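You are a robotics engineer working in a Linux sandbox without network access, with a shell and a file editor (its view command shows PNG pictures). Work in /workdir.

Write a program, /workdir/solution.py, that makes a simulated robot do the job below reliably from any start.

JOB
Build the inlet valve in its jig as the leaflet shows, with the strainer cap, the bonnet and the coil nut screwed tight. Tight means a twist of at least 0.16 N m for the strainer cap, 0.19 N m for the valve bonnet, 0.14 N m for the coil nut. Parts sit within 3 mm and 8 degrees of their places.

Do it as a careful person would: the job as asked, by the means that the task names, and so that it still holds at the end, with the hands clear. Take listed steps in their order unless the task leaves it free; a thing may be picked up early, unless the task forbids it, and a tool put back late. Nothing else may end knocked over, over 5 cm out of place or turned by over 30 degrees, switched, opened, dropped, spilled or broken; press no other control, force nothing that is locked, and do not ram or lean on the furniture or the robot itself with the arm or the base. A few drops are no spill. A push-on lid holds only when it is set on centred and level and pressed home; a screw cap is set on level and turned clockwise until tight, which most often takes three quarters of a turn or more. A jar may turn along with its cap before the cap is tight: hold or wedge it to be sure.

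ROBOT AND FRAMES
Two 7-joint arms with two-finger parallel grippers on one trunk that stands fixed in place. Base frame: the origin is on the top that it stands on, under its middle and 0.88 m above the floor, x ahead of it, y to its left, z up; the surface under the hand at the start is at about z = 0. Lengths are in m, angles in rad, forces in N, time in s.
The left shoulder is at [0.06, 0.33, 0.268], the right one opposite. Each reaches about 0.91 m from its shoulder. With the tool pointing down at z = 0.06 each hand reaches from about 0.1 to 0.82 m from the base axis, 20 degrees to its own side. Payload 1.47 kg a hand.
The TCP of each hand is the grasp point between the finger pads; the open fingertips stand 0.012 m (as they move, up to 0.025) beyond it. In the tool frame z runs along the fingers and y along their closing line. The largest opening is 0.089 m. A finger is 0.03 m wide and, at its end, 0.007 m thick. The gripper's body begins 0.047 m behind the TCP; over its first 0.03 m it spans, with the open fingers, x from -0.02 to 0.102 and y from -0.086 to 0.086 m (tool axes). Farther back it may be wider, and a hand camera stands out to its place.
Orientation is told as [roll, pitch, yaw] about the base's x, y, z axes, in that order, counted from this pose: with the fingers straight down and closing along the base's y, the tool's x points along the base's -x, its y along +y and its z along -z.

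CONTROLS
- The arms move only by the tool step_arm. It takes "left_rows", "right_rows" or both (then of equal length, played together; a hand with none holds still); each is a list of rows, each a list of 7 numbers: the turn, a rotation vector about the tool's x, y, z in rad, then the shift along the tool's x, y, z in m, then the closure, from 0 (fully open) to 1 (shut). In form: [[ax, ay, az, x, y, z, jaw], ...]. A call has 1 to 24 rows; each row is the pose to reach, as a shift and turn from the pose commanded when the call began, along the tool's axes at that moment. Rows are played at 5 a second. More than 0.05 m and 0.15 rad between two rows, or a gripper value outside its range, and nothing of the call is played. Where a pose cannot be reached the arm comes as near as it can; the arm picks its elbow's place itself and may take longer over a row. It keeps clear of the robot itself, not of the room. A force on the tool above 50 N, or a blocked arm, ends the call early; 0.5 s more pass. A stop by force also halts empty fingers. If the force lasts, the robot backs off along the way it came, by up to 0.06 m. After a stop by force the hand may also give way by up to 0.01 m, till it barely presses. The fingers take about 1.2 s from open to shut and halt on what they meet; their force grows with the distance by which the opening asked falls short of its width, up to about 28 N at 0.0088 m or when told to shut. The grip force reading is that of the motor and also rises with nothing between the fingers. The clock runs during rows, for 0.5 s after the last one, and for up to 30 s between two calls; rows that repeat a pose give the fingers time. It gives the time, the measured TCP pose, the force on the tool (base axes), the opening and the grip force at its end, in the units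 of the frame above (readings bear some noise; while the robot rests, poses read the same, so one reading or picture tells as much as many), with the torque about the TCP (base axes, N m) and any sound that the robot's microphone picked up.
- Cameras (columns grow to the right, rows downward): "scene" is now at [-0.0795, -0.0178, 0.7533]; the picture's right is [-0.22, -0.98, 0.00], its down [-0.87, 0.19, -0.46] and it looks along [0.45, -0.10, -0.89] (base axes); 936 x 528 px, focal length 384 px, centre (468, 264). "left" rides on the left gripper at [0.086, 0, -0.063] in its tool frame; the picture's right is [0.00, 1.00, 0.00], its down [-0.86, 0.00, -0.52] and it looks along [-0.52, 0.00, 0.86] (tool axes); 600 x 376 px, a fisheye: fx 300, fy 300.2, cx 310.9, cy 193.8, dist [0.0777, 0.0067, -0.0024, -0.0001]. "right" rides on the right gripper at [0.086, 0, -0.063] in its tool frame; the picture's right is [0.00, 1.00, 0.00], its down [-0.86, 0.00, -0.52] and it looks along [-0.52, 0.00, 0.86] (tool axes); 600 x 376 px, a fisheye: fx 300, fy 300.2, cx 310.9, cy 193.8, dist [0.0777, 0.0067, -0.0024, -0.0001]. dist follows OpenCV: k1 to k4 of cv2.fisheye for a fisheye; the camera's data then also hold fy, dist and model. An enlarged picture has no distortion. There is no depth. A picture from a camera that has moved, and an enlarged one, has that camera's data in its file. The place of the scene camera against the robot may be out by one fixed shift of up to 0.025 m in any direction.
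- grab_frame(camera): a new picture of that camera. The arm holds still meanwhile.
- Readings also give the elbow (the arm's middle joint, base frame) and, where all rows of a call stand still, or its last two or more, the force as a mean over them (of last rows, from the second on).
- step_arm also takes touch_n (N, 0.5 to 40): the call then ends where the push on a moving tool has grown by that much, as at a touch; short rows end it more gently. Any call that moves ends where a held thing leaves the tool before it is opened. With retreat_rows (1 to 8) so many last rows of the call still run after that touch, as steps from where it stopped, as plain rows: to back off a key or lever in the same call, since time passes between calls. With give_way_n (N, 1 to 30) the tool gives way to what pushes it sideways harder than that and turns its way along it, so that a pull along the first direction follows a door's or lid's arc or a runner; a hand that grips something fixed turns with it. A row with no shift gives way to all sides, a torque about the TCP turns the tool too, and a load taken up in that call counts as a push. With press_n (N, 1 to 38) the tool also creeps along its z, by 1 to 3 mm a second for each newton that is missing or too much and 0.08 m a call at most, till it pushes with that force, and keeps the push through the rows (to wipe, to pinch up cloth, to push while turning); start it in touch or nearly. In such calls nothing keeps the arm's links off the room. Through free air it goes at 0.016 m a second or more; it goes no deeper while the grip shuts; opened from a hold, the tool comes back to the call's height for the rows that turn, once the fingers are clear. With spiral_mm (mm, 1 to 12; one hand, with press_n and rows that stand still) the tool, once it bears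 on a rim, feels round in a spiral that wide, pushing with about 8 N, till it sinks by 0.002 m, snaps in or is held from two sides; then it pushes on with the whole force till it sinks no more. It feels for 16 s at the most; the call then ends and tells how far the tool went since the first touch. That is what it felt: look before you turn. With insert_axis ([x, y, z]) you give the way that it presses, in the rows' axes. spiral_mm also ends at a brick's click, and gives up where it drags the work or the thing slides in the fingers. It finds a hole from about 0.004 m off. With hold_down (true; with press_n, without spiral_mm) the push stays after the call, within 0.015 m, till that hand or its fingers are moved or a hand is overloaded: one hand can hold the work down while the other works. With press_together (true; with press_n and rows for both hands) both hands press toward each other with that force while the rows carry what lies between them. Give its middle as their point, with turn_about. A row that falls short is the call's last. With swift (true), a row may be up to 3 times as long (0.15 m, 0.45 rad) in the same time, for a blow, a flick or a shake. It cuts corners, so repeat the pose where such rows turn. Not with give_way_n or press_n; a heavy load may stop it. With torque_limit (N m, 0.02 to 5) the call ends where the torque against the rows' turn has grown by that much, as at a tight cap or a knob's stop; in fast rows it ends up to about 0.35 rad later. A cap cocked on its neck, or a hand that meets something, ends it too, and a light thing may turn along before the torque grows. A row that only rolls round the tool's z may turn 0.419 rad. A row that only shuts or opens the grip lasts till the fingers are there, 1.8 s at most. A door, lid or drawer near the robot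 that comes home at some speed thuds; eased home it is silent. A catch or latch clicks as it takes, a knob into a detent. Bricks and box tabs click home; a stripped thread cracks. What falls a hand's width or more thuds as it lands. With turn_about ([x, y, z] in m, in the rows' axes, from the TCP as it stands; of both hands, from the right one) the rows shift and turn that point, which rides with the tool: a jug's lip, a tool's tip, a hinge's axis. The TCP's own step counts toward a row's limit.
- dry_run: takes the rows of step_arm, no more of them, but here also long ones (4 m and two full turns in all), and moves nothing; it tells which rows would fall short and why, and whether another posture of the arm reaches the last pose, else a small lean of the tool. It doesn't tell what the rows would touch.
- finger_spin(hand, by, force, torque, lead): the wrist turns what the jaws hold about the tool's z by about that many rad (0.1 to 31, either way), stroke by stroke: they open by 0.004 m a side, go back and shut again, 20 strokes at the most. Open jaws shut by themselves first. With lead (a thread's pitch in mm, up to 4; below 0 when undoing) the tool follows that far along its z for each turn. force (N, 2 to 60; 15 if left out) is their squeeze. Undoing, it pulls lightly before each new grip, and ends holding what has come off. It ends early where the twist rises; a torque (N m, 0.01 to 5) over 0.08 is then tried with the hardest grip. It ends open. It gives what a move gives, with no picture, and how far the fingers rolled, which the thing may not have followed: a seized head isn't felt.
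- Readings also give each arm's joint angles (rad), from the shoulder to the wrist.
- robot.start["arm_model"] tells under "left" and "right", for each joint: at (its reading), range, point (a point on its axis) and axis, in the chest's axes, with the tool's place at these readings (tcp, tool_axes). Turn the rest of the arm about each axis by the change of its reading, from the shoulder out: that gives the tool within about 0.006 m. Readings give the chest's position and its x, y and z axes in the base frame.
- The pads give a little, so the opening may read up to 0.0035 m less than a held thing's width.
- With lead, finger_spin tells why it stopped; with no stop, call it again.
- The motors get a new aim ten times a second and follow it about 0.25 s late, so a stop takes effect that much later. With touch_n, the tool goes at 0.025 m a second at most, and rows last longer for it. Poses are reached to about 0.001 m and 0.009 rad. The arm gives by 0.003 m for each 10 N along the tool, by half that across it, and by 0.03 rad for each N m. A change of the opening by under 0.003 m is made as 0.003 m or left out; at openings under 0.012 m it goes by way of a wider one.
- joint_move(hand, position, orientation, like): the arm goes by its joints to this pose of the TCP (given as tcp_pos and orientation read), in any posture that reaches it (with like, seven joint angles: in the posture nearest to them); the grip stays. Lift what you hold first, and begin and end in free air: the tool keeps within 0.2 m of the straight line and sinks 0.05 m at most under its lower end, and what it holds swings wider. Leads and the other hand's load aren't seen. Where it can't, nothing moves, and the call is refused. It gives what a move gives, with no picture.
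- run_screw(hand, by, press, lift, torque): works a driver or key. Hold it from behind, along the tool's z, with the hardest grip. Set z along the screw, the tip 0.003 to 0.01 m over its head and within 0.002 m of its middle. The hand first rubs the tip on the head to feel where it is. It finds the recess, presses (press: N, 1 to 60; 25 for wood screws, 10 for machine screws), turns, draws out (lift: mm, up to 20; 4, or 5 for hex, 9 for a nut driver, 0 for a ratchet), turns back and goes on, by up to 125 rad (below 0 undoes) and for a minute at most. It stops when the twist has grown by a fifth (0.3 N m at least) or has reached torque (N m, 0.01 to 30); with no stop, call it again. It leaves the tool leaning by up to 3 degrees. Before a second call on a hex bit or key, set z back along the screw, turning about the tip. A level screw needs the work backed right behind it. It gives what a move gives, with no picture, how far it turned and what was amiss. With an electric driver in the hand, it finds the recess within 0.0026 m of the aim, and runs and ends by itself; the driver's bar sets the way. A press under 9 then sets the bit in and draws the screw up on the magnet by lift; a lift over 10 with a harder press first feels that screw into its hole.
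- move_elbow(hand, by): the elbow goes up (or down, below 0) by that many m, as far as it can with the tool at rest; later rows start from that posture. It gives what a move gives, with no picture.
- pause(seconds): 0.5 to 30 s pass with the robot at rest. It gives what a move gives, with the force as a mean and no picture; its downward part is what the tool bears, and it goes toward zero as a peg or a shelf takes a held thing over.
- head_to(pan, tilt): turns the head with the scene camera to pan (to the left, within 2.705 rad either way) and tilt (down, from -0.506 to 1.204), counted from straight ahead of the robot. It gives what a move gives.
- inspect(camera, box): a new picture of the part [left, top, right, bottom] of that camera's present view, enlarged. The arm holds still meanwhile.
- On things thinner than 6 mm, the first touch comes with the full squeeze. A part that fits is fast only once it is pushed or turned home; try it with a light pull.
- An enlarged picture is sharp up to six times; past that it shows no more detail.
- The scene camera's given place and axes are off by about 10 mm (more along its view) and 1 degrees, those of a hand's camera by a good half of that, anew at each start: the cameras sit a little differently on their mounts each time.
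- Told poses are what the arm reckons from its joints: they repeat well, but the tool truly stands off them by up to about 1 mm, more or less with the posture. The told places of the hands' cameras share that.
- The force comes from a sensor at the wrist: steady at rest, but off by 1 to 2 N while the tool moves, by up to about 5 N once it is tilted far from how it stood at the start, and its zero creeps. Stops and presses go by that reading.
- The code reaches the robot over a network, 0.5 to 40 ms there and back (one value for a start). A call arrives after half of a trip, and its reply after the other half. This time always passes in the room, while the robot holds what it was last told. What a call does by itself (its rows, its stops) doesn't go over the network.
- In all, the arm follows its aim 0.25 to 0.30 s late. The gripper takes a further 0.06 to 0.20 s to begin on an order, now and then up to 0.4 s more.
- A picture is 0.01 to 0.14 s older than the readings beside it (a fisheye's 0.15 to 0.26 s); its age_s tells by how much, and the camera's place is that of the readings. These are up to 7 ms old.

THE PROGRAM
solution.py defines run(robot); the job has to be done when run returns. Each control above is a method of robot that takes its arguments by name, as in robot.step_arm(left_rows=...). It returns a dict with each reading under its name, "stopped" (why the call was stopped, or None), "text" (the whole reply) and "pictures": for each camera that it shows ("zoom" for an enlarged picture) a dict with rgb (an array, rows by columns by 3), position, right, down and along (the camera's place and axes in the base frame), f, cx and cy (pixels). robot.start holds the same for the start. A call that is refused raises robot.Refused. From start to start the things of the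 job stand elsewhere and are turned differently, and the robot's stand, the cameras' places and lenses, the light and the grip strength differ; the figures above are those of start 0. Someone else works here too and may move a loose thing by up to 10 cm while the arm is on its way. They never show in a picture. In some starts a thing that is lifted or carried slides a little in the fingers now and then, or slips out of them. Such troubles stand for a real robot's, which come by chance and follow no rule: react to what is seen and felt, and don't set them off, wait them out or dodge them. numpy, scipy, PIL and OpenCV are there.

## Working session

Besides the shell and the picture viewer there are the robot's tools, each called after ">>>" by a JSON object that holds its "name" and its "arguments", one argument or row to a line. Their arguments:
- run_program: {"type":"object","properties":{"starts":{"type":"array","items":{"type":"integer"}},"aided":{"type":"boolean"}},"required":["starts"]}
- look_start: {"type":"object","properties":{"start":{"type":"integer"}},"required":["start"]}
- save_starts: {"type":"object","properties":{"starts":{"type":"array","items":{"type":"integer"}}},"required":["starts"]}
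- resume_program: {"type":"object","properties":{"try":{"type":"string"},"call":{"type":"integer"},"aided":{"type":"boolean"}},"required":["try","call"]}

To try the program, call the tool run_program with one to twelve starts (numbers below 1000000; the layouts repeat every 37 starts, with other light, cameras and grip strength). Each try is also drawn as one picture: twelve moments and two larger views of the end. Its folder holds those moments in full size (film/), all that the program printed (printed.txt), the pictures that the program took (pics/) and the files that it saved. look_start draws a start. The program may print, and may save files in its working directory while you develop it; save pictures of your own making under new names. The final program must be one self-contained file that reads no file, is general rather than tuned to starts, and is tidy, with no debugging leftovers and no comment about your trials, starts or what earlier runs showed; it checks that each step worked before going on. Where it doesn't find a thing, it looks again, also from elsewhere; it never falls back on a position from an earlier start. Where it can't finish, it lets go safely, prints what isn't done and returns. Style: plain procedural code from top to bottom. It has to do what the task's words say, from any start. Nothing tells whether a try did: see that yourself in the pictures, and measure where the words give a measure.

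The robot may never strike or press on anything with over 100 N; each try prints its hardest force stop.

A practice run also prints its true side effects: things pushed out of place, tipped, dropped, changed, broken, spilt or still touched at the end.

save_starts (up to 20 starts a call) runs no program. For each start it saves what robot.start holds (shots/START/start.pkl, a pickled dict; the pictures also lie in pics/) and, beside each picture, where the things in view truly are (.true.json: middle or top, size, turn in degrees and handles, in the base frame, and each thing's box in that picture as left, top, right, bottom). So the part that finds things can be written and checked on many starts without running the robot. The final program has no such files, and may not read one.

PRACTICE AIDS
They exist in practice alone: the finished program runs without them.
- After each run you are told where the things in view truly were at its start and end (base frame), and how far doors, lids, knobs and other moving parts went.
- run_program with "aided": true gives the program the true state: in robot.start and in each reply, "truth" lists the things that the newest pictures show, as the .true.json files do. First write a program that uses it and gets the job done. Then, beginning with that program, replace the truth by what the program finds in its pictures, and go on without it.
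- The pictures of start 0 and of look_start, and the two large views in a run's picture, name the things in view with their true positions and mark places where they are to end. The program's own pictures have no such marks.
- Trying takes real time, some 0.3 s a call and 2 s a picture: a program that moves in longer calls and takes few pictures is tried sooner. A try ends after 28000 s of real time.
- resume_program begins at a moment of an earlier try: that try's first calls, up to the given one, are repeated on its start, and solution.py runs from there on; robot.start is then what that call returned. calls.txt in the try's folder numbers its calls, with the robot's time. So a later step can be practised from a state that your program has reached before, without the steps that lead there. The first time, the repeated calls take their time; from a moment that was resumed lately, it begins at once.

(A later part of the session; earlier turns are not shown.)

```bash
cd /workdir && ls && wc -l src/*.py && cat src/10_head.py src/20_parts.py src/30_room.py
```

```text
build.py
cal1.py
cal_cache.pkl
dev.py
exp
fits.pkl
mont.py
mount33.npy
pics
prof.py
prof2.py
prof3.py
rep.py
resume.py
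runs
shots
show.py
solution.py
src
src_ctx5
src_ctx6
start0
sub.py
t1.py
t10.py
t11.py
t12.py
t13.py
t14.py
t15.py
t16.py
t17.py
t18.py
t19.py
t2.py
t20.py
t21.py
t22.py
t23.py
t24.py
t25.py
t26.py
t27.py
t28.py
t29.py
t3.py
t30.py
t31.py
t32.py
t4.py
t5.py
t5b.py
t6.py
t7.py
t8.py
t9.py
tl.py
tri.py
vis0.py
   94 src/10_head.py
  165 src/20_parts.py
  175 src/30_room.py
  236 src/40_arm.py
  127 src/50_sight.py
   76 src/52_fit.py
   94 src/55_bench.py
  181 src/60_search.py
  340 src/70_handling.py
  278 src/80_assembly.py
 1766 total
"""Builds the inlet valve in its jig, part by part, in the order of the leaflet.

All parts are bodies of revolution. They are found and measured by fitting their outlines to
pictures of the hand cameras, stood upright on the kit board where they lie or lean, taken from
above and put into their seats by feel. Poses are 4 x 4 matrices, lengths are in metres.
"""
from types import SimpleNamespace

import cv2
import numpy as np
from scipy.optimize import least_squares
from scipy.spatial.transform import Rotation

MM = 0.001
DEG = np.pi / 180
UP = np.array([0.0, 0.0, 1.0])
HANDS = ("right", "left")

cell = SimpleNamespace()  # what is known of the robot and the bench; filled in by run()


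class Trouble(Exception):
    """A step didn't work; the text says what was seen or felt."""


# ---------------------------------------------------------------- frames

def turn(vector):
    """Rotation matrices of rotation vectors."""
    vector = np.asarray(vector, float)
    return Rotation.from_rotvec(vector.reshape(-1, 3)).as_matrix().reshape(vector.shape + (3,))


def turn_vector(axes):
    """Rotation vectors of rotation matrices."""
    return Rotation.from_matrix(axes.reshape(-1, 3, 3)).as_rotvec().reshape(axes.shape[:-1])


def frame(place=(0, 0, 0), axes=np.eye(3)):
    """Poses from places and axes."""
    place = np.asarray(place, float)
    pose = np.zeros(np.broadcast_shapes(place.shape[:-1], axes.shape[:-2]) + (4, 4))
    pose[..., :3, :3], pose[..., :3, 3], pose[..., 3, 3] = axes, place, 1
    return pose


def spin(angle):
    """Poses turned about z."""
    return frame(axes=turn(np.multiply.outer(angle, UP)))


def nudge(step):
    """The pose of a shift (first three numbers) and a rotation vector (last three)."""
    return frame(step[..., :3], turn(step[..., 3:6]))


def inverse(pose):
    return np.linalg.inv(pose)


def carry(pose, points):
    """Points (n x 3) as they lie once their frame is at each of the poses."""
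    return points @ np.swapaxes(pose[..., :3, :3], -1, -2) + pose[..., None, :3, 3]


def raised(pose, height):
    return frame(np.multiply.outer(height, UP)) @ pose


def length(vector):
    return np.linalg.norm(vector, axis=-1)


def unit(vector):
    return vector / (length(vector)[..., None] + 1e-12)


def along(place, axis):
    """The pose at a place whose z runs along an axis, by the least turn from upright."""
    axis = unit(np.asarray(axis, float))
    hinge = unit(np.cross(UP, axis) + [1e-9, 0, 0])
    return frame(place, turn(hinge * np.arccos(np.clip(axis[..., 2:], -1, 1))))


def tilt(pose):
    """The angle between a pose's z and the vertical."""
    return np.arccos(np.clip(pose[..., 2, 2], -1, 1))


def between(start, end, shares):
    """Poses on the straight way from one pose to another."""
    step = inverse(start) @ end
    return start @ nudge(np.multiply.outer(shares, np.r_[step[:3, 3], turn_vector(step[:3, :3])]))



# ---------------------------------------------------------------- parts

# Colour of each finish and its spread, as logarithms of red/green, blue/green and brightness
# against the wood of the kit board.
FINISHES = {
    "brass": ((0.06, -0.40, -0.20), (0.12, 0.14, 0.80)),
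    "steel": ((-0.10, 0.17, -0.10), (0.10, 0.18, 0.90)),
    "white": ((-0.13, 0.22, 0.30), (0.07, 0.10, 0.35)),
    "black": ((-0.14, 0.26, -1.15), (0.08, 0.14, 0.40)),
    "red": ((0.48, 0.15, -0.80), (0.14, 0.12, 0.50)),
    "blue": ((-0.50, 0.68, -0.45), (0.15, 0.15, 0.50)),
}


def polar(radius, angle, height):
    return np.stack(np.broadcast_arrays(radius * np.cos(angle), radius * np.sin(angle), height), -1)


def revolved(section, grips=(), rests=(), marks=(), ribs=(), spacing=2.0):
    """A body of revolution as sample points about its middle, from measures in mm above its foot.

    section: the corners of its half cross-section, anticlockwise: radius, height and, where it
    changes, the finish from there on. grips: radius and heights of the stretches that may be
    gripped. rests: tilts in degrees at which it rests other than upright. marks: straight edges that
    tell how it is turned. ribs: radius and height of further circular edges.
    """
    corners = np.array([corner[:2] for corner in section], float)
    half = corners[:, 1].max() / 2
    corners[:, 1] -= half
    size = np.hypot(corners[:, 0].max(), half)
    edges, flanks, skin = [], [], []
    for radius, height in np.r_[corners, np.reshape(ribs, (-1, 2)) - [0, half]]:
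        angles = np.linspace(0, 2 * np.pi, int(2 * np.pi * radius / spacing), endpoint=False)
        edges += zip(polar(radius, angles, height), polar(1, angles + np.pi / 2, 0))
    plain = len(edges)
    for start, end in np.reshape(marks, (-1, 2, 3)) - half * UP:
        edges += [(start + share * (end - start), unit(end - start)) for share in np.linspace(0.1, 0.9, 5)]
    for corner, start, end in zip(section, corners, np.roll(corners, -1, 0)):
        if len(corner) > 2:
            finish = list(FINISHES).index(corner[2])
        width, normal = length(end - start), unit(end - start)[::-1] * [1, -1]
        count = round(width / spacing) if abs(normal[0]) > 0.2 and start[0] + end[0] else 0
        flanks += [(*(start + (end - start) * (step + 0.5) / count), *normal) for step in range(count)]
        count = int(np.pi * (start[0] + end[0]) * width / (2 * spacing) ** 2)
        skin += [(*(start + (end - start) * (step + 0.5) / count), *normal, 2.4 * step, finish)
                 for step in range(count)]
    inside = np.zeros((1600, 600), np.uint8)
    cv2.fillPoly(inside, [np.int32(corners * 10 + [0, 800])], 1)
    return SimpleNamespace(
        corners=corners * MM, half=half * MM, radius=corners[:, 0].max() * MM, spacing=spacing * MM,
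        inside=cv2.erode(inside, np.ones((5, 5))), edges=np.array(edges) * [[MM], [1]],
        flanks=np.array(flanks) * [MM, MM, 1, 1], skin=np.array(skin) * [MM, MM, 1, 1, 1, 1],
        grips=(np.reshape(grips, (-1, 3)) - [0, half, half]) * MM, rests=np.array(rests) * DEG, marks=len(edges) - plain,
        size=size * MM, pixel=size * MM / (28 if len(ribs) else 15))


def sheet(*corners, patches=()):
    """A flat thing as points on the straight edges between its corners, and on patches of a finish."""
    edges = [(np.add(start, share * np.subtract(end, start)), unit(np.subtract(end, start)))
             for start, end in zip(corners, corners[1:])
             for share in np.arange(0.005, 1, 0.01 / length(np.subtract(end, start)))]
    skin = [(np.hypot(x, y), z, 0, 1, np.arctan2(y, x), list(FINISHES).index(finish)) for x, y, z, finish in patches]
    return SimpleNamespace(edges=np.array(edges), flanks=np.zeros((0, 4)), skin=np.reshape(skin, (-1, 6)),
                           radius=0, half=0, spacing=1, inside=np.zeros((1, 1)))


BOARD = sheet((0.14, 0.24, 0), (-0.14, 0.24, 0), (-0.14, -0.24, 0), (0.14, -0.24, 0), (0.14, 0.24, 0))
LEAFLET = sheet((0.02, 0.21, 0.055), (0, 0.21, 0), (0, -0.21, 0), (0.02, -0.21, 0.055),
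                patches=[(x, y, z, finish) for y in np.linspace(-0.2, 0.2, 21)
                         for x, z, finish in ((0.003, 0.008, "white"), (-0.012, 0, "black"))])

TERMINAL_EDGES = [((x, y * side, 23.2), (to_x, to_y * side, 23.2)) for side in (-1, 1)
                  for x, y, to_x, to_y in ((21.5, 3, 29, 3), (29, 3, 29, 9), (20, 9, 29, 9))]
LABEL_EDGES = [polar(21.2, np.array(angles) * DEG, np.array(heights)) for angles, heights in
               [((start, start + 20), (height, height)) for start in range(130, 230, 20) for height in (7, 27.3)]
               + [((angle, angle), (7, 27.3)) for angle in (130, 230)]]

PARTS = {
    "mesh strainer": revolved(
        [(0, 0, "white"), (6.65, 0), (7.6, 1), (7.6, 4), (7.1, 4, "steel"), (7.1, 32, "white"), (7.6, 32),
         (7.6, 35), (6.65, 36), (0, 36)],
        grips=[(7.6, 0, 36)], rests=[90], spacing=1.5),
    "strainer cap": revolved(
        [(11.8, 0, "brass"), (15.8, 0), (15.8, 22.7), (14.4, 24), (0, 24), (0, 21), (11.8, 21)],
        grips=[(16, 0, 24)], rests=[90, 180]),
    "valve diaphragm": revolved(
        [(0, 0, "red"), (15, 0), (16, 1), (16, 3.6), (15.6, 4), (9.2, 4, "white"), (9.2, 19.6), (8.8, 20),
         (7.8, 20), (6.8, 19), (6.8, 4, "red"), (0, 4)],
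        grips=[(9.2, 4, 20), (16, 0, 4)], rests=[113, 180]),
    "valve plunger": revolved(
        [(0, 0, "steel"), (5.5, 0), (6.5, 1), (6.5, 33.5), (6, 34), (3.5, 34), (3.5, 41), (2.5, 42), (0, 42)],
        grips=[(6.5, 0, 34), (3.5, 34, 42)], rests=[90], spacing=1.2),
    "plunger spring": revolved(
        [(4.6, 0, "steel"), (5.9, 0), (5.9, 16), (4.6, 16)],
        grips=[(6, 0, 16)], rests=[90], ribs=[(5.9, height) for height in np.arange(1.6, 15, 1.6)], spacing=1.2),
    "valve bonnet": revolved(
        [(21, 0, "brass"), (24.7, 0), (24.7, 21.1), (24, 22), (9, 22, "steel"), (9, 56.8), (8, 57.8), (4, 57.8),
         (4, 69), (3, 71), (0, 71), (0, 55, "black"), (7, 55), (7, 20, "brass"), (9, 18), (20.3, 18), (20.3, 0.7)],
        grips=[(25, 0, 22), (9, 22, 58), (4, 58, 71)], rests=[113], spacing=2.5),
    "solenoid coil": revolved(
        [(10, 0, "black"), (19.6, 0), (21, 1.4), (21, 34.6), (19.6, 36), (10, 36), (9.6, 35.5), (9.6, 0.5)],
        grips=[(21, 0, 36)], rests=[90, 180], marks=TERMINAL_EDGES + LABEL_EDGES, spacing=2.5),
    "coil nut": revolved(
        [(4.3, 0, "blue"), (8, 0), (8, 4), (13.8, 4), (13.8, 13.2), (13.1, 14), (4.3, 14)],
        grips=[(14, 4, 14), (8, 0, 4)], rests=[90, 180], spacing=1.5),
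    "large port": revolved(
        [(0, 23, "brass"), (0, 0), (24, 0), (24, 27.4), (23.4, 28), (20, 28), (20, 34.4), (19.4, 35), (17.7, 35),
         (16.8, 33.8), (16.8, 23)],
        grips=[(24, 0, 28), (20, 28, 35)]),
    "small port": revolved(
        [(0, 10, "brass"), (0, 0), (15, 0), (15, 27.4), (14.4, 28), (11.2, 28), (11.2, 34.4), (10.6, 35),
         (9.2, 35), (8.4, 34), (8.4, 10)],
        grips=[(15, 0, 28), (11.2, 28, 35)], spacing=1.5),
}


def within(part, points):
    """Which points lie inside a part; all in its own axes."""
    x, y, z = np.moveaxis(points, -1, 0)
    return part.inside[np.int32(z * 1e4 + 800).clip(0, 1599), np.int32(np.hypot(x, y) * 1e4).clip(0, 599)] > 0


def unhidden(part, points, eyes):
    """Which points of a part aren't hidden by the part itself; all in its own axes."""
    reach = np.arange(0.8 * MM, 2 * max(part.radius, part.half), 0.7 * part.spacing, dtype=np.float32)
    lines = np.float32(points)[..., None] + np.float32(unit(eyes - points))[..., None] * reach
    return ~within(part, np.swapaxes(lines, -1, -2)).any(-1)


def unscreened(points, view):
    """Which points aren't hidden behind the board's edge, or behind the parts that screen a view."""
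    eye = view.pose[:3, 3]
    sunk = (BOARD_TOP - points[..., 2:]).clip(0)
    clear = (sunk[..., 0] < 2 * MM) | (ground(points + (eye - points) * sunk / (eye - points)[..., 2:]) == 0)
    for part, pose in view.screens:
        clear &= unhidden(part, carry(inverse(pose), points), carry(inverse(pose), eye[None]))
    return clear


def outline(part, poses, view):
    """Points on the edges of a part as seen in a view: points, directions and which are in sight."""
    eyes = carry(inverse(poses), view.pose[None, :3, 3])
    radius, height, out, up = np.tile(part.flanks, (2, 1)).T
    cosine = (radius - (eyes[..., 2] - height) * up / out) / (length(eyes[..., :2]) + 1e-9)
    angle = np.arctan2(eyes[..., 1], eyes[..., 0])
    angle = angle + np.arccos(cosine.clip(-1, 1)) * np.repeat([1, -1], len(part.flanks))
    fixed = np.broadcast_to(part.edges, poses.shape[:-2] + part.edges.shape)
    points = np.concatenate([polar(radius, angle, height), fixed[..., 0, :]], -2)
    ways = np.concatenate([polar(-up, angle, out), fixed[..., 1, :]], -2)
    seen = unhidden(part, points, eyes)
    seen[..., :len(radius)] &= np.abs(cosine) < 1
    points = carry(poses, points)
    return points, ways @ np.swapaxes(poses[..., :3, :3], -1, -2), seen & (not part.half or unscreened(points, view))


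def surface(part, poses, view):
    """Points on the faces of a part, and how squarely each is seen in a view."""
    eyes = carry(inverse(poses), view.pose[None, :3, 3])
    radius, height, out, up, angle, _ = part.skin.T
    points = polar(radius, angle, height)
    facing = (polar(out, angle, up) * unit(eyes - points)).sum(-1).clip(0) * unhidden(part, points, eyes)
    points = carry(poses, points)
    return points, facing * (not part.half or unscreened(points, view))

# ---------------------------------------------------------------- solids and clearance

BOARD_HALF = np.array([0.14, 0.24])
BOARD_TOP = 0.012

# Fixed things, as spans of x, y and z from the middle of the kit board.
FLOORS = [
    (-0.140, 0.140, -0.240, 0.240, -0.050, 0.012),  # kit board
    (-1.000, 1.000, -1.500, 1.500, -0.050, 0.000),  # bench
]
JIG = [
    (-0.047, -0.023, -0.078, 0.079, 0.000, 0.039),  # pipe of the valve body
    (-0.067, -0.003, -0.041, 0.020, 0.000, 0.023),  # rails beside it
    (-0.063, -0.007, -0.087, -0.056, 0.000, 0.031),  # blocks at its ends
    (-0.063, -0.007, 0.056, 0.088, 0.000, 0.031),
]
FURNITURE = [
    (-0.112, 0.160, 0.283, 0.640, 0.050, 0.110),  # carton
    (-0.112, 0.300, 0.390, 0.640, 0.000, 0.060),  # frame under the carton
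    (0.021, 0.082, -0.450, -0.285, 0.193, 0.470),  # control box
    (0.035, 0.200, -0.470, -0.385, 0.470, 0.530),  # its cable
    (0.002, 0.030, -0.430, -0.303, 0.222, 0.385),  # its knobs
    (0.030, 0.100, -0.395, -0.325, 0.000, 0.200),  # its post
    (-0.062, 0.450, -0.312, -0.290, 0.030, 0.056),  # water pipe
    (0.015, 0.045, -0.315, -0.285, 0.000, 0.062),  # its clamp
    (-0.075, -0.025, -0.480, -0.300, 0.000, 0.072),  # water valve
    (-0.135, -0.050, -0.367, -0.343, 0.055, 0.076),  # its lever
    (-0.045, 0.450, -0.900, -0.465, 0.000, 0.700),  # humidifier
    (-0.092, -0.040, -0.535, -0.500, 0.190, 0.370),  # its handle
]

# Balls on the forearm, from the wrist: share of the way to the elbow, shifts along the axes of the
# forearm, the elbow and the wrist, and radius.
FOREARM = np.array([
    (0, 0, 0, 0.03, 0.05), (0, 0, 0, -0.01, 0.05), (0, 0, 0, -0.05, 0.05), (0, -0.05, 0, -0.048, 0.05),
    (0, -0.10, 0, -0.032, 0.052), (0, -0.14, 0, -0.005, 0.054), (0, -0.19, 0, 0, 0.054), (0, -0.25, 0, 0, 0.058),
    (0, -0.26, -0.055, 0, 0.058), (1, 0, -0.05, 0, 0.07), (1, 0, 0.02, 0, 0.07)])

HOLDERS = [(-0.060, 0.190, 0.012, 0.022), (0.081, 0.041, 0.012, 0.022), (0.082, -0.029, 0.004, 0.022)]


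def block(pose, half, rounded=False):
    """A box, or a cylinder along z, as one row: inverse pose, half sizes, kind."""
    return np.r_[inverse(pose)[:3].ravel(), half, rounded]


def span_block(pose, span):
    low, high = np.array(span[::2]), np.array(span[1::2])
    return block(pose @ frame((low + high) / 2), (high - low) / 2)


def rod(start, end, radius):
    start, end = np.asarray(start, float), np.asarray(end, float)
    return block(along((start + end) / 2, end - start), [radius, radius, length(end - start) / 2], True)


def gaps(balls, solids):
    """The least distance from each set of balls (... x n x 4) to each solid."""
    solids = np.asarray(solids, np.float32)
    if balls.ndim > 2 and len(balls) > 1 and balls.size * len(solids) > 4e5:
        return np.concatenate([gaps(half, solids) for half in np.array_split(balls, 2)])
    to_solid = solids[:, :12].reshape(-1, 4)
    points = balls[..., :3].astype(np.float32)
    local = np.abs(points @ to_solid[:, :3].T + to_solid[:, 3])
    x, y, z = local[..., 0::3], local[..., 1::3], local[..., 2::3] - solids[:, 14]
    rounded = solids[:, 15] > 0
    x, y = np.where(rounded, np.hypot(x, y), x) - solids[:, 12], np.where(rounded, -1, y - solids[:, 13])
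    outside = np.sqrt(np.maximum(x, 0) ** 2 + np.maximum(y, 0) ** 2 + np.maximum(z, 0) ** 2)
    inside = np.minimum(np.maximum(np.maximum(x, y), z), 0)
    return (outside + inside - balls[..., 3:]).min(-2)


def dots(points):
    """Points as balls of no size."""
    return np.insert(points, 3, 0, -1)


def carry_balls(pose, balls):
    points = carry(pose, balls[:, :3])
    return np.concatenate([points, np.broadcast_to(balls[:, 3:], points.shape[:-1] + (1,))], -1)


def fingertip(opening):
    """How far the fingertips stand beyond the TCP."""
    return np.sqrt(0.055 ** 2 - (opening / 2 - 0.0089) ** 2) - 0.0296


def finger_balls(opening):
    """Points on the two fingers, in tool axes."""
    layers = [(back, out) for back in (0, 3, 7, 11, 15, 20, 25, 30, 35, 41) for out in (0, 7 if back < 11 else 14)]
    return np.array([(x * MM, side * (opening / 2 + out * MM), fingertip(opening) - back * MM, 0)
                     for side in (-1, 1) for back, out in layers
                     for x in np.linspace(-15, 15, 9 if back == 0 else 3)])


def hand_balls(opening):
    """Balls that cover the hand behind its fingers, with room to spare, in tool axes."""
    y, z = opening / 2 / MM, fingertip(opening) / MM
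    knuckles = [(x, side * (y + out), z - back, 13) for side in (-1, 1) for x in (-6, 6)
                for out, back in ((10, 46), (23, 59), (37, 72), (24, 90))]
    body = [(x, y, -58, 15) for x in (-14, 0, 14) for y in (-40, -20, 0, 20, 40)]
    body += [(0, y, z, 36) for y in (-24, 0, 24) for z in (-90, -122)]
    body += [(-45, y, z, 17) for y in (-7, 7) for z in (-95, -112)]
    camera = [(92, 0, -72, 26), (70, 0, -95, 16), (50, 0, -112, 16)]
    wrist = [(0, 0, -160, 54), (0, 0, -190, 48), (0, 0, -225, 48), (0, 0, -255, 50)]
    return np.array(knuckles + body + camera + wrist) * MM


def padded_hand(opening):
    """Balls that cover the fingers and the hand, with the room that they need in free air."""
    return np.r_[finger_balls(opening)[::4] + [0, 0, 0, 6 * MM], hand_balls(opening)]


def link_balls(points, axes):
    """Balls that cover the wrist joint, forearm and elbow, from the joints' points and axes."""
    axes = axes * axes[..., :1, 2:]  # one arm is the mirror image of the other
    basis = np.stack([points[..., 3, :] - points[..., 5, :], axes[..., 4, :], axes[..., 3, :], axes[..., 5, :]], -2)
    centres = points[..., 5:6, :] + FOREARM[:, :4] @ basis
    return np.concatenate([centres, np.broadcast_to(FOREARM[:, 4:], centres.shape[:-1] + (1,))], -1)


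def part_solids(name, pose):
    solids = [block(pose @ frame((low + high) / 2 * UP), [radius, radius, (high - low) / 2], True)
              for radius, low, high in PARTS[name].grips]
    return solids + [span_block(pose, np.array([19, 29, -9, 9, 4, 6]) * MM)] * bool(PARTS[name].marks)


def part_balls(part):
    """Points on the edges and faces of a part."""
    return dots(np.r_[part.edges[::5, 0], polar(part.skin[::4, 0], part.skin[::4, 4], part.skin[::4, 1])])


def column_solids(hand):
    """The column that an arm stands on, and its shoulder."""
    shoulder = np.add(cell.robot.start["arm_model"][hand]["point"][0], cell.robot.start["chest position"])
    return [rod(shoulder * [1, 1, 0], shoulder, 0.064), rod(shoulder - 0.07 * UP, shoulder + 0.06 * UP, 0.08)]


def robot_solids(hand):
    """The mast and the other arm, which waits while this one works."""
    other = other_hand(hand)
    pose, points, axes = chain(other, cell.parked[other])
    return column_solids(other) + [
        rod((0, 0, 0), (0, 0, 0.8), 0.05), rod(points[1] - 0.11 * axes[1], points[1] + 0.11 * axes[1], 0.07),
        rod(points[0], points[2], 0.08), rod(points[2], points[5], 0.12), rod(points[5], points[6], 0.09),
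        span_block(pose, (-0.06, 0.11, -0.09, 0.09, -0.3, 0.025))]


def room_solids():
    """The fixed things around the board, and the leaflet; for what isn't found yet, the space it may be in."""
    if cell.board is None:
        return [span_block(frame(), (0.1, 1.0, -1.0, 0.7, 0, 0.24))]
    solids = [span_block(cell.board, span) for span in FLOORS + JIG + FURNITURE]
    solids += [rod(*carry(cell.board, np.array([[x, y, 0], [x, y, top]])), radius)
               for x, y, radius, top in HOLDERS]
    if cell.leaflet is None:
        return solids + [span_block(cell.board, (0.15, 0.6, -0.4, 0.4, 0, 0.27))]
    lean = frame(axes=turn([0, 20 * DEG, 0]))
    return solids + [span_block(cell.leaflet @ lean, (0, 0.05, -0.22, 0.22, 0, 0.29))]


def obstacles(hand, skip=()):
    """All that a hand has to keep clear of, less the named parts."""
    solids = room_solids() + robot_solids(hand)
    for name, pose in cell.poses.items():
        if name not in skip:
            solids += part_solids(name, pose)
    return np.array(solids)


def airspace(hand):
    """The obstacles for moves through free air, with the layer in which loose parts may lie unseen."""
    return np.vstack([obstacles(hand), span_block(frame(), (-1, 1, -1.5, 1.5, 0, 0.058))])
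```

```bash
cd /workdir && cat src/40_arm.py
```

```text
# ---------------------------------------------------------------- arms

TOOL_DOWN = np.diag([-1.0, 1.0, -1.0])
WIDEST = 0.0888
COMPASS = np.arange(16) * 22.5 * DEG
# Joint angles to start from: the elbow up, the elbow to either side, and the wrist turned over.
STYLES = np.array([(0, -0.2, 0, 2.2, 0, 1.0, 0),
                   (0.6, 0.4, -0.6, 2.3, 0.3, 0.8, 0), (-0.6, 0.4, 0.6, 2.3, -0.3, 0.8, 0),
                   (1.2, 0.6, -1.2, 2.4, 0.7, 0.8, 0), (-1.2, 0.6, 1.2, 2.4, -0.7, 0.8, 0),
                   (0.7, -0.3, -0.7, 2.6, 2.8, -0.8, 0), (-0.7, -0.3, 0.7, 2.6, -2.8, -0.8, 0)])
PARKING = {"left": (0.33, 0.36, 0.40), "right": (0.40, -0.27, 0.57)}


def other_hand(hand):
    return HANDS[1 - HANDS.index(hand)]


def order(control, **arguments):
    """Calls a control of the robot and keeps its readings."""
    reply = getattr(cell.robot, control)(**arguments)
    if "left_tcp_pos" in reply:
        cell.reading = reply
    return reply


def tool(hand):
    """The measured pose of a hand."""
    axes = Rotation.from_euler("xyz", cell.reading[hand + "_orientation"]).as_matrix()
    return frame(cell.reading[hand + "_tcp_pos"], axes @ TOOL_DOWN)


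def joints(hand):
    return np.array(cell.reading[hand + "_joint angles"])


def opening(hand):
    return cell.reading[hand + "_grip_width"]


def pointing_down(place, yaw, pitch=0.0):
    """Tool poses with the fingers down; pitch leans them towards the camera's side."""
    lean = turn(np.multiply.outer(pitch, [0, 1, 0]))
    return frame(place, spin(yaw)[..., :3, :3] @ TOOL_DOWN @ lean)


def chain(hand, angles):
    """The tool pose and the joints' points and axes for sets of joint angles."""
    model = cell.robot.start["arm_model"][hand]
    pose = frame(np.broadcast_to(cell.robot.start["chest position"], angles.shape[:-1] + (3,)))
    axes, points = unit(np.array(model["axis"])), np.array(model["point"])
    turns = turn((angles - model["at"])[..., None] * axes)
    steps = frame(points - (turns @ points[..., None])[..., 0], turns)
    poses = []
    for joint in range(7):
        poses.append(pose)
        pose = pose @ steps[..., joint, :, :]
    poses = np.stack(poses, -3)
    return (pose @ frame(model["tcp"], np.array(model["tool_axes"]).T),
            (poses[..., :3, :3] @ points[..., None])[..., 0] + poses[..., :3, 3],
            (poses[..., :3, :3] @ axes[..., None])[..., 0])


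def solve(hand, poses, angles):
    """Joint angles near the given ones that reach the poses, and which of them do."""
    low, high = np.array(cell.robot.start["arm_model"][hand]["range"]).T
    for _ in range(25):
        pose, points, axes = chain(hand, angles)
        twist = turn_vector(poses[..., :3, :3] @ np.swapaxes(pose[..., :3, :3], -1, -2))
        error = np.concatenate([poses[..., :3, 3] - pose[..., :3, 3], 0.3 * twist], -1)
        slopes = np.concatenate([np.cross(axes, pose[..., None, :3, 3] - points), 0.3 * axes], -1)
        normal = slopes @ np.swapaxes(slopes, -1, -2) + 2e-5 * np.eye(7)
        step = np.linalg.solve(normal, slopes @ error[..., None])[..., 0]
        largest = np.abs(step).max(-1, keepdims=True)
        angles = np.clip(angles + step / np.maximum(1, largest / 0.4), low + 0.08, high - 0.08)
        if largest.max() < 1e-3:
            break
    return angles, (length(error) < 1 * MM) & (angles[..., 3] > 0.6)


def postures(hand, poses, style=STYLES[0]):
    """Joint angles of a style for tool poses, and which of them reach."""
    model = cell.robot.start["arm_model"][hand]
    wrist = poses[..., :3, 3] - 0.25 * poses[..., :3, 2] - model["point"][0]
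    angles = np.zeros(wrist.shape[:-1] + (7,)) + style
    angles[..., 0] += np.sign(model["axis"][0][2]) * np.arctan2(wrist[..., 1], wrist[..., 0])
    pose, _, axes = chain(hand, angles)
    level = along(UP, -poses[..., :3, 2])[..., :3, :3] @ pose[..., :3, 0:1]
    sine = (np.cross(level[..., 0], poses[..., :3, 0]) * poses[..., :3, 2]).sum(-1)
    roll = np.arctan2(sine, (level[..., 0] * poses[..., :3, 0]).sum(-1))
    angles[..., 6] = roll * np.sign((axes[..., 6, :] * pose[..., :3, 2]).sum(-1))
    return solve(hand, poses, angles)


def arm_gaps(hand, angles, solids, balls):
    """Distances to each solid from a hand that is covered by the given balls, and from its forearm."""
    pose, points, axes = chain(hand, angles)
    return np.concatenate([gaps(carry_balls(pose, balls), np.vstack([solids, column_solids(hand)])),
                           gaps(link_balls(points, axes), solids)], -1)


def moving_balls(hand):
    """Balls that cover a hand as it is now, and what it holds, for moves through free air."""
    balls = padded_hand(opening(hand))
    if cell.held and cell.held.hand == hand:
        balls = np.r_[balls, carry_balls(cell.held.pose, part_balls(PARTS[cell.held.name])) + [0, 0, 0, 4 * MM]]
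    return balls


def route(hand, goal, solids):
    """Postures to pass on a clear way to a goal posture; None if no way is found."""
    start, balls = joints(hand), moving_balls(hand)
    low, high = np.array(cell.robot.start["arm_model"][hand]["range"]).T
    least = np.minimum(arm_gaps(hand, np.array([start, goal]), solids, balls).min(0), 0.03)
    least = np.minimum(least - 1 * MM, 0.7 * least)

    def clear(one, two):
        count = int((np.abs(two - one) * [1, 1, 1, 1, 0.7, 0.7, 0.3]).sum() / 0.04) + 2
        way = np.linspace(one, two, count)
        return all((arm_gaps(hand, part, solids, balls) > least).all()
                   for part in (way[count // 2::count], way[::5], way))

    if clear(start, goal):
        return []
    chance = np.random.default_rng(0)
    ahead, behind = [[start]], [[goal]]
    for attempt in range(400):
        spread = (0.15 + attempt / 250) * np.array([0.6, 1, 0.5, 1, 0.5, 0.8, 1.5])
        via = start + chance.uniform() * (goal - start) + chance.normal(0, spread)
        via = np.clip(via, low + 0.1, high - 0.1)
        pose = chain(hand, via)[0]
        if pose[2, 2] > -0.2 or (arm_gaps(hand, via, solids, balls) < 20 * MM).any():
            continue
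        found = []
        for ways in (ahead, behind):
            nearest = sorted(ways[1:], key=lambda way: length(way[-1] - via))
            way = next((way for way in ways[:1] + nearest[:2] if clear(way[-1], via)), None)
            if way:
                ways.append(way + [via])
            found.append(way)
        if all(found):
            return found[0][1:] + [via] + found[1][:0:-1]
    return None


def swing(hand, pose, angles, halvings=5):
    """Turns an arm's joints straight to a posture, by halves if that is far or refused; tells whether it got there."""
    change = np.abs(angles - joints(hand))
    if change[:6].max() < 0.9:
        try:
            reply = order("joint_move", hand=hand, position=pose[:3, 3].tolist(), like=angles.tolist(),
                          orientation=Rotation.from_matrix(pose[:3, :3] @ TOOL_DOWN).as_euler("xyz").tolist())
            cell.aim[hand] = tool(hand) if reply["stopped"] else pose
            if reply["stopped"]:
                raise Trouble(reply["stopped"])
            return True
        except cell.robot.Refused:
            if change.max() < 0.4:
                return False
    middle = (joints(hand) + angles) / 2
    return (halvings > 0 and swing(hand, chain(hand, middle)[0], middle, halvings - 1)
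            and swing(hand, pose, angles, halvings - 1))


def travel(hand, pose, angles):
    """Moves an arm round the obstacles to a pose in a posture; tells whether it got there."""
    vias = route(hand, angles, airspace(hand))
    return vias is not None and all(swing(hand, chain(hand, via)[0], via) for via in vias) and swing(hand, pose, angles)


def go_to_best(hand, poses, costs):
    """Takes a hand to the cheapest of the poses that it has room at; gives its number, or None."""
    angles, reached = postures(hand, poses)
    room = arm_gaps(hand, angles, airspace(hand), moving_balls(hand)).min(-1)
    costs = costs + 0.03 * length(angles - joints(hand)) + 10 * (0.025 - room).clip(0)
    for best in [index for index in costs.argsort() if reached[index] and room[index] > 6 * MM][:4]:
        if travel(hand, poses[best], angles[best]):
            return best
    return None


def ease_away(hand):
    """Takes an arm that stands close to something straight away from it."""
    angles, solids, balls = joints(hand), airspace(hand), moving_balls(hand)
    for _ in range(20):
        room = arm_gaps(hand, angles + 0.01 * np.eye(8, 7, -1), solids, balls)
        if room[0].min() > 0.035:
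            break
        crowding = np.exp(-room / 0.008).sum(-1)
        angles = angles + 0.015 * unit(crowding[0] - crowding[1:])
    if length(angles - joints(hand)) > 0.02:
        travel(hand, chain(hand, angles)[0], angles)


def park(hand):
    """Takes a hand up and out of the other one's way."""
    poses = pointing_down(PARKING[hand], COMPASS, 0.3)
    if length(tool(hand)[:3, 3] - PARKING[hand]) > 0.01 and go_to_best(hand, poses, 0) is None:
        raise Trouble(f"the {hand} arm can't get out of the way")
    cell.parked[hand] = joints(hand)


def take_turn(hand):
    """Makes this the hand that works; the other one waits aside."""
    park(other_hand(hand))
    cell.hand = hand


def play(hand, poses, **options):
    """Plays poses as rows of one call; gives the reason if it was stopped."""
    steps = inverse(cell.aim[hand]) @ poses
    rows = np.c_[turn_vector(steps[:, :3, :3]), steps[:, :3, 3], np.full(len(steps), cell.closure[hand])]
    reply = order("step_arm", **{hand + "_rows": rows.tolist()}, **options)
    cell.aim[hand] = poses[-1]
    if reply["stopped"] or "press_n" in options or length(tool(hand)[:3, 3] - poses[-1, :3, 3]) > 3 * MM:
        cell.aim[hand] = tool(hand)
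    return reply["stopped"]


def glide(hand, goal, pace=0.025, **options):
    """Moves a hand straight to a pose by so many metres a row; gives the reason if it was stopped."""
    step = inverse(cell.aim[hand]) @ goal
    count = int(max(length(step[:3, 3]) / pace, length(turn_vector(step[:3, :3])) / 0.13)) + 1
    way = between(cell.aim[hand], goal, np.r_[np.arange(1, count + 1) / count, 1])
    for first in range(0, len(way), 24):
        stopped = play(hand, way[first:first + 24], **options)
        if stopped:
            return stopped
    return None


def set_fingers(hand, width):
    """Drives the fingers to an opening and waits for them."""
    cell.closure[hand] = float(np.clip(1 - width / 0.089, 0, 1))
    play(hand, np.array([cell.aim[hand]] * 3))
```

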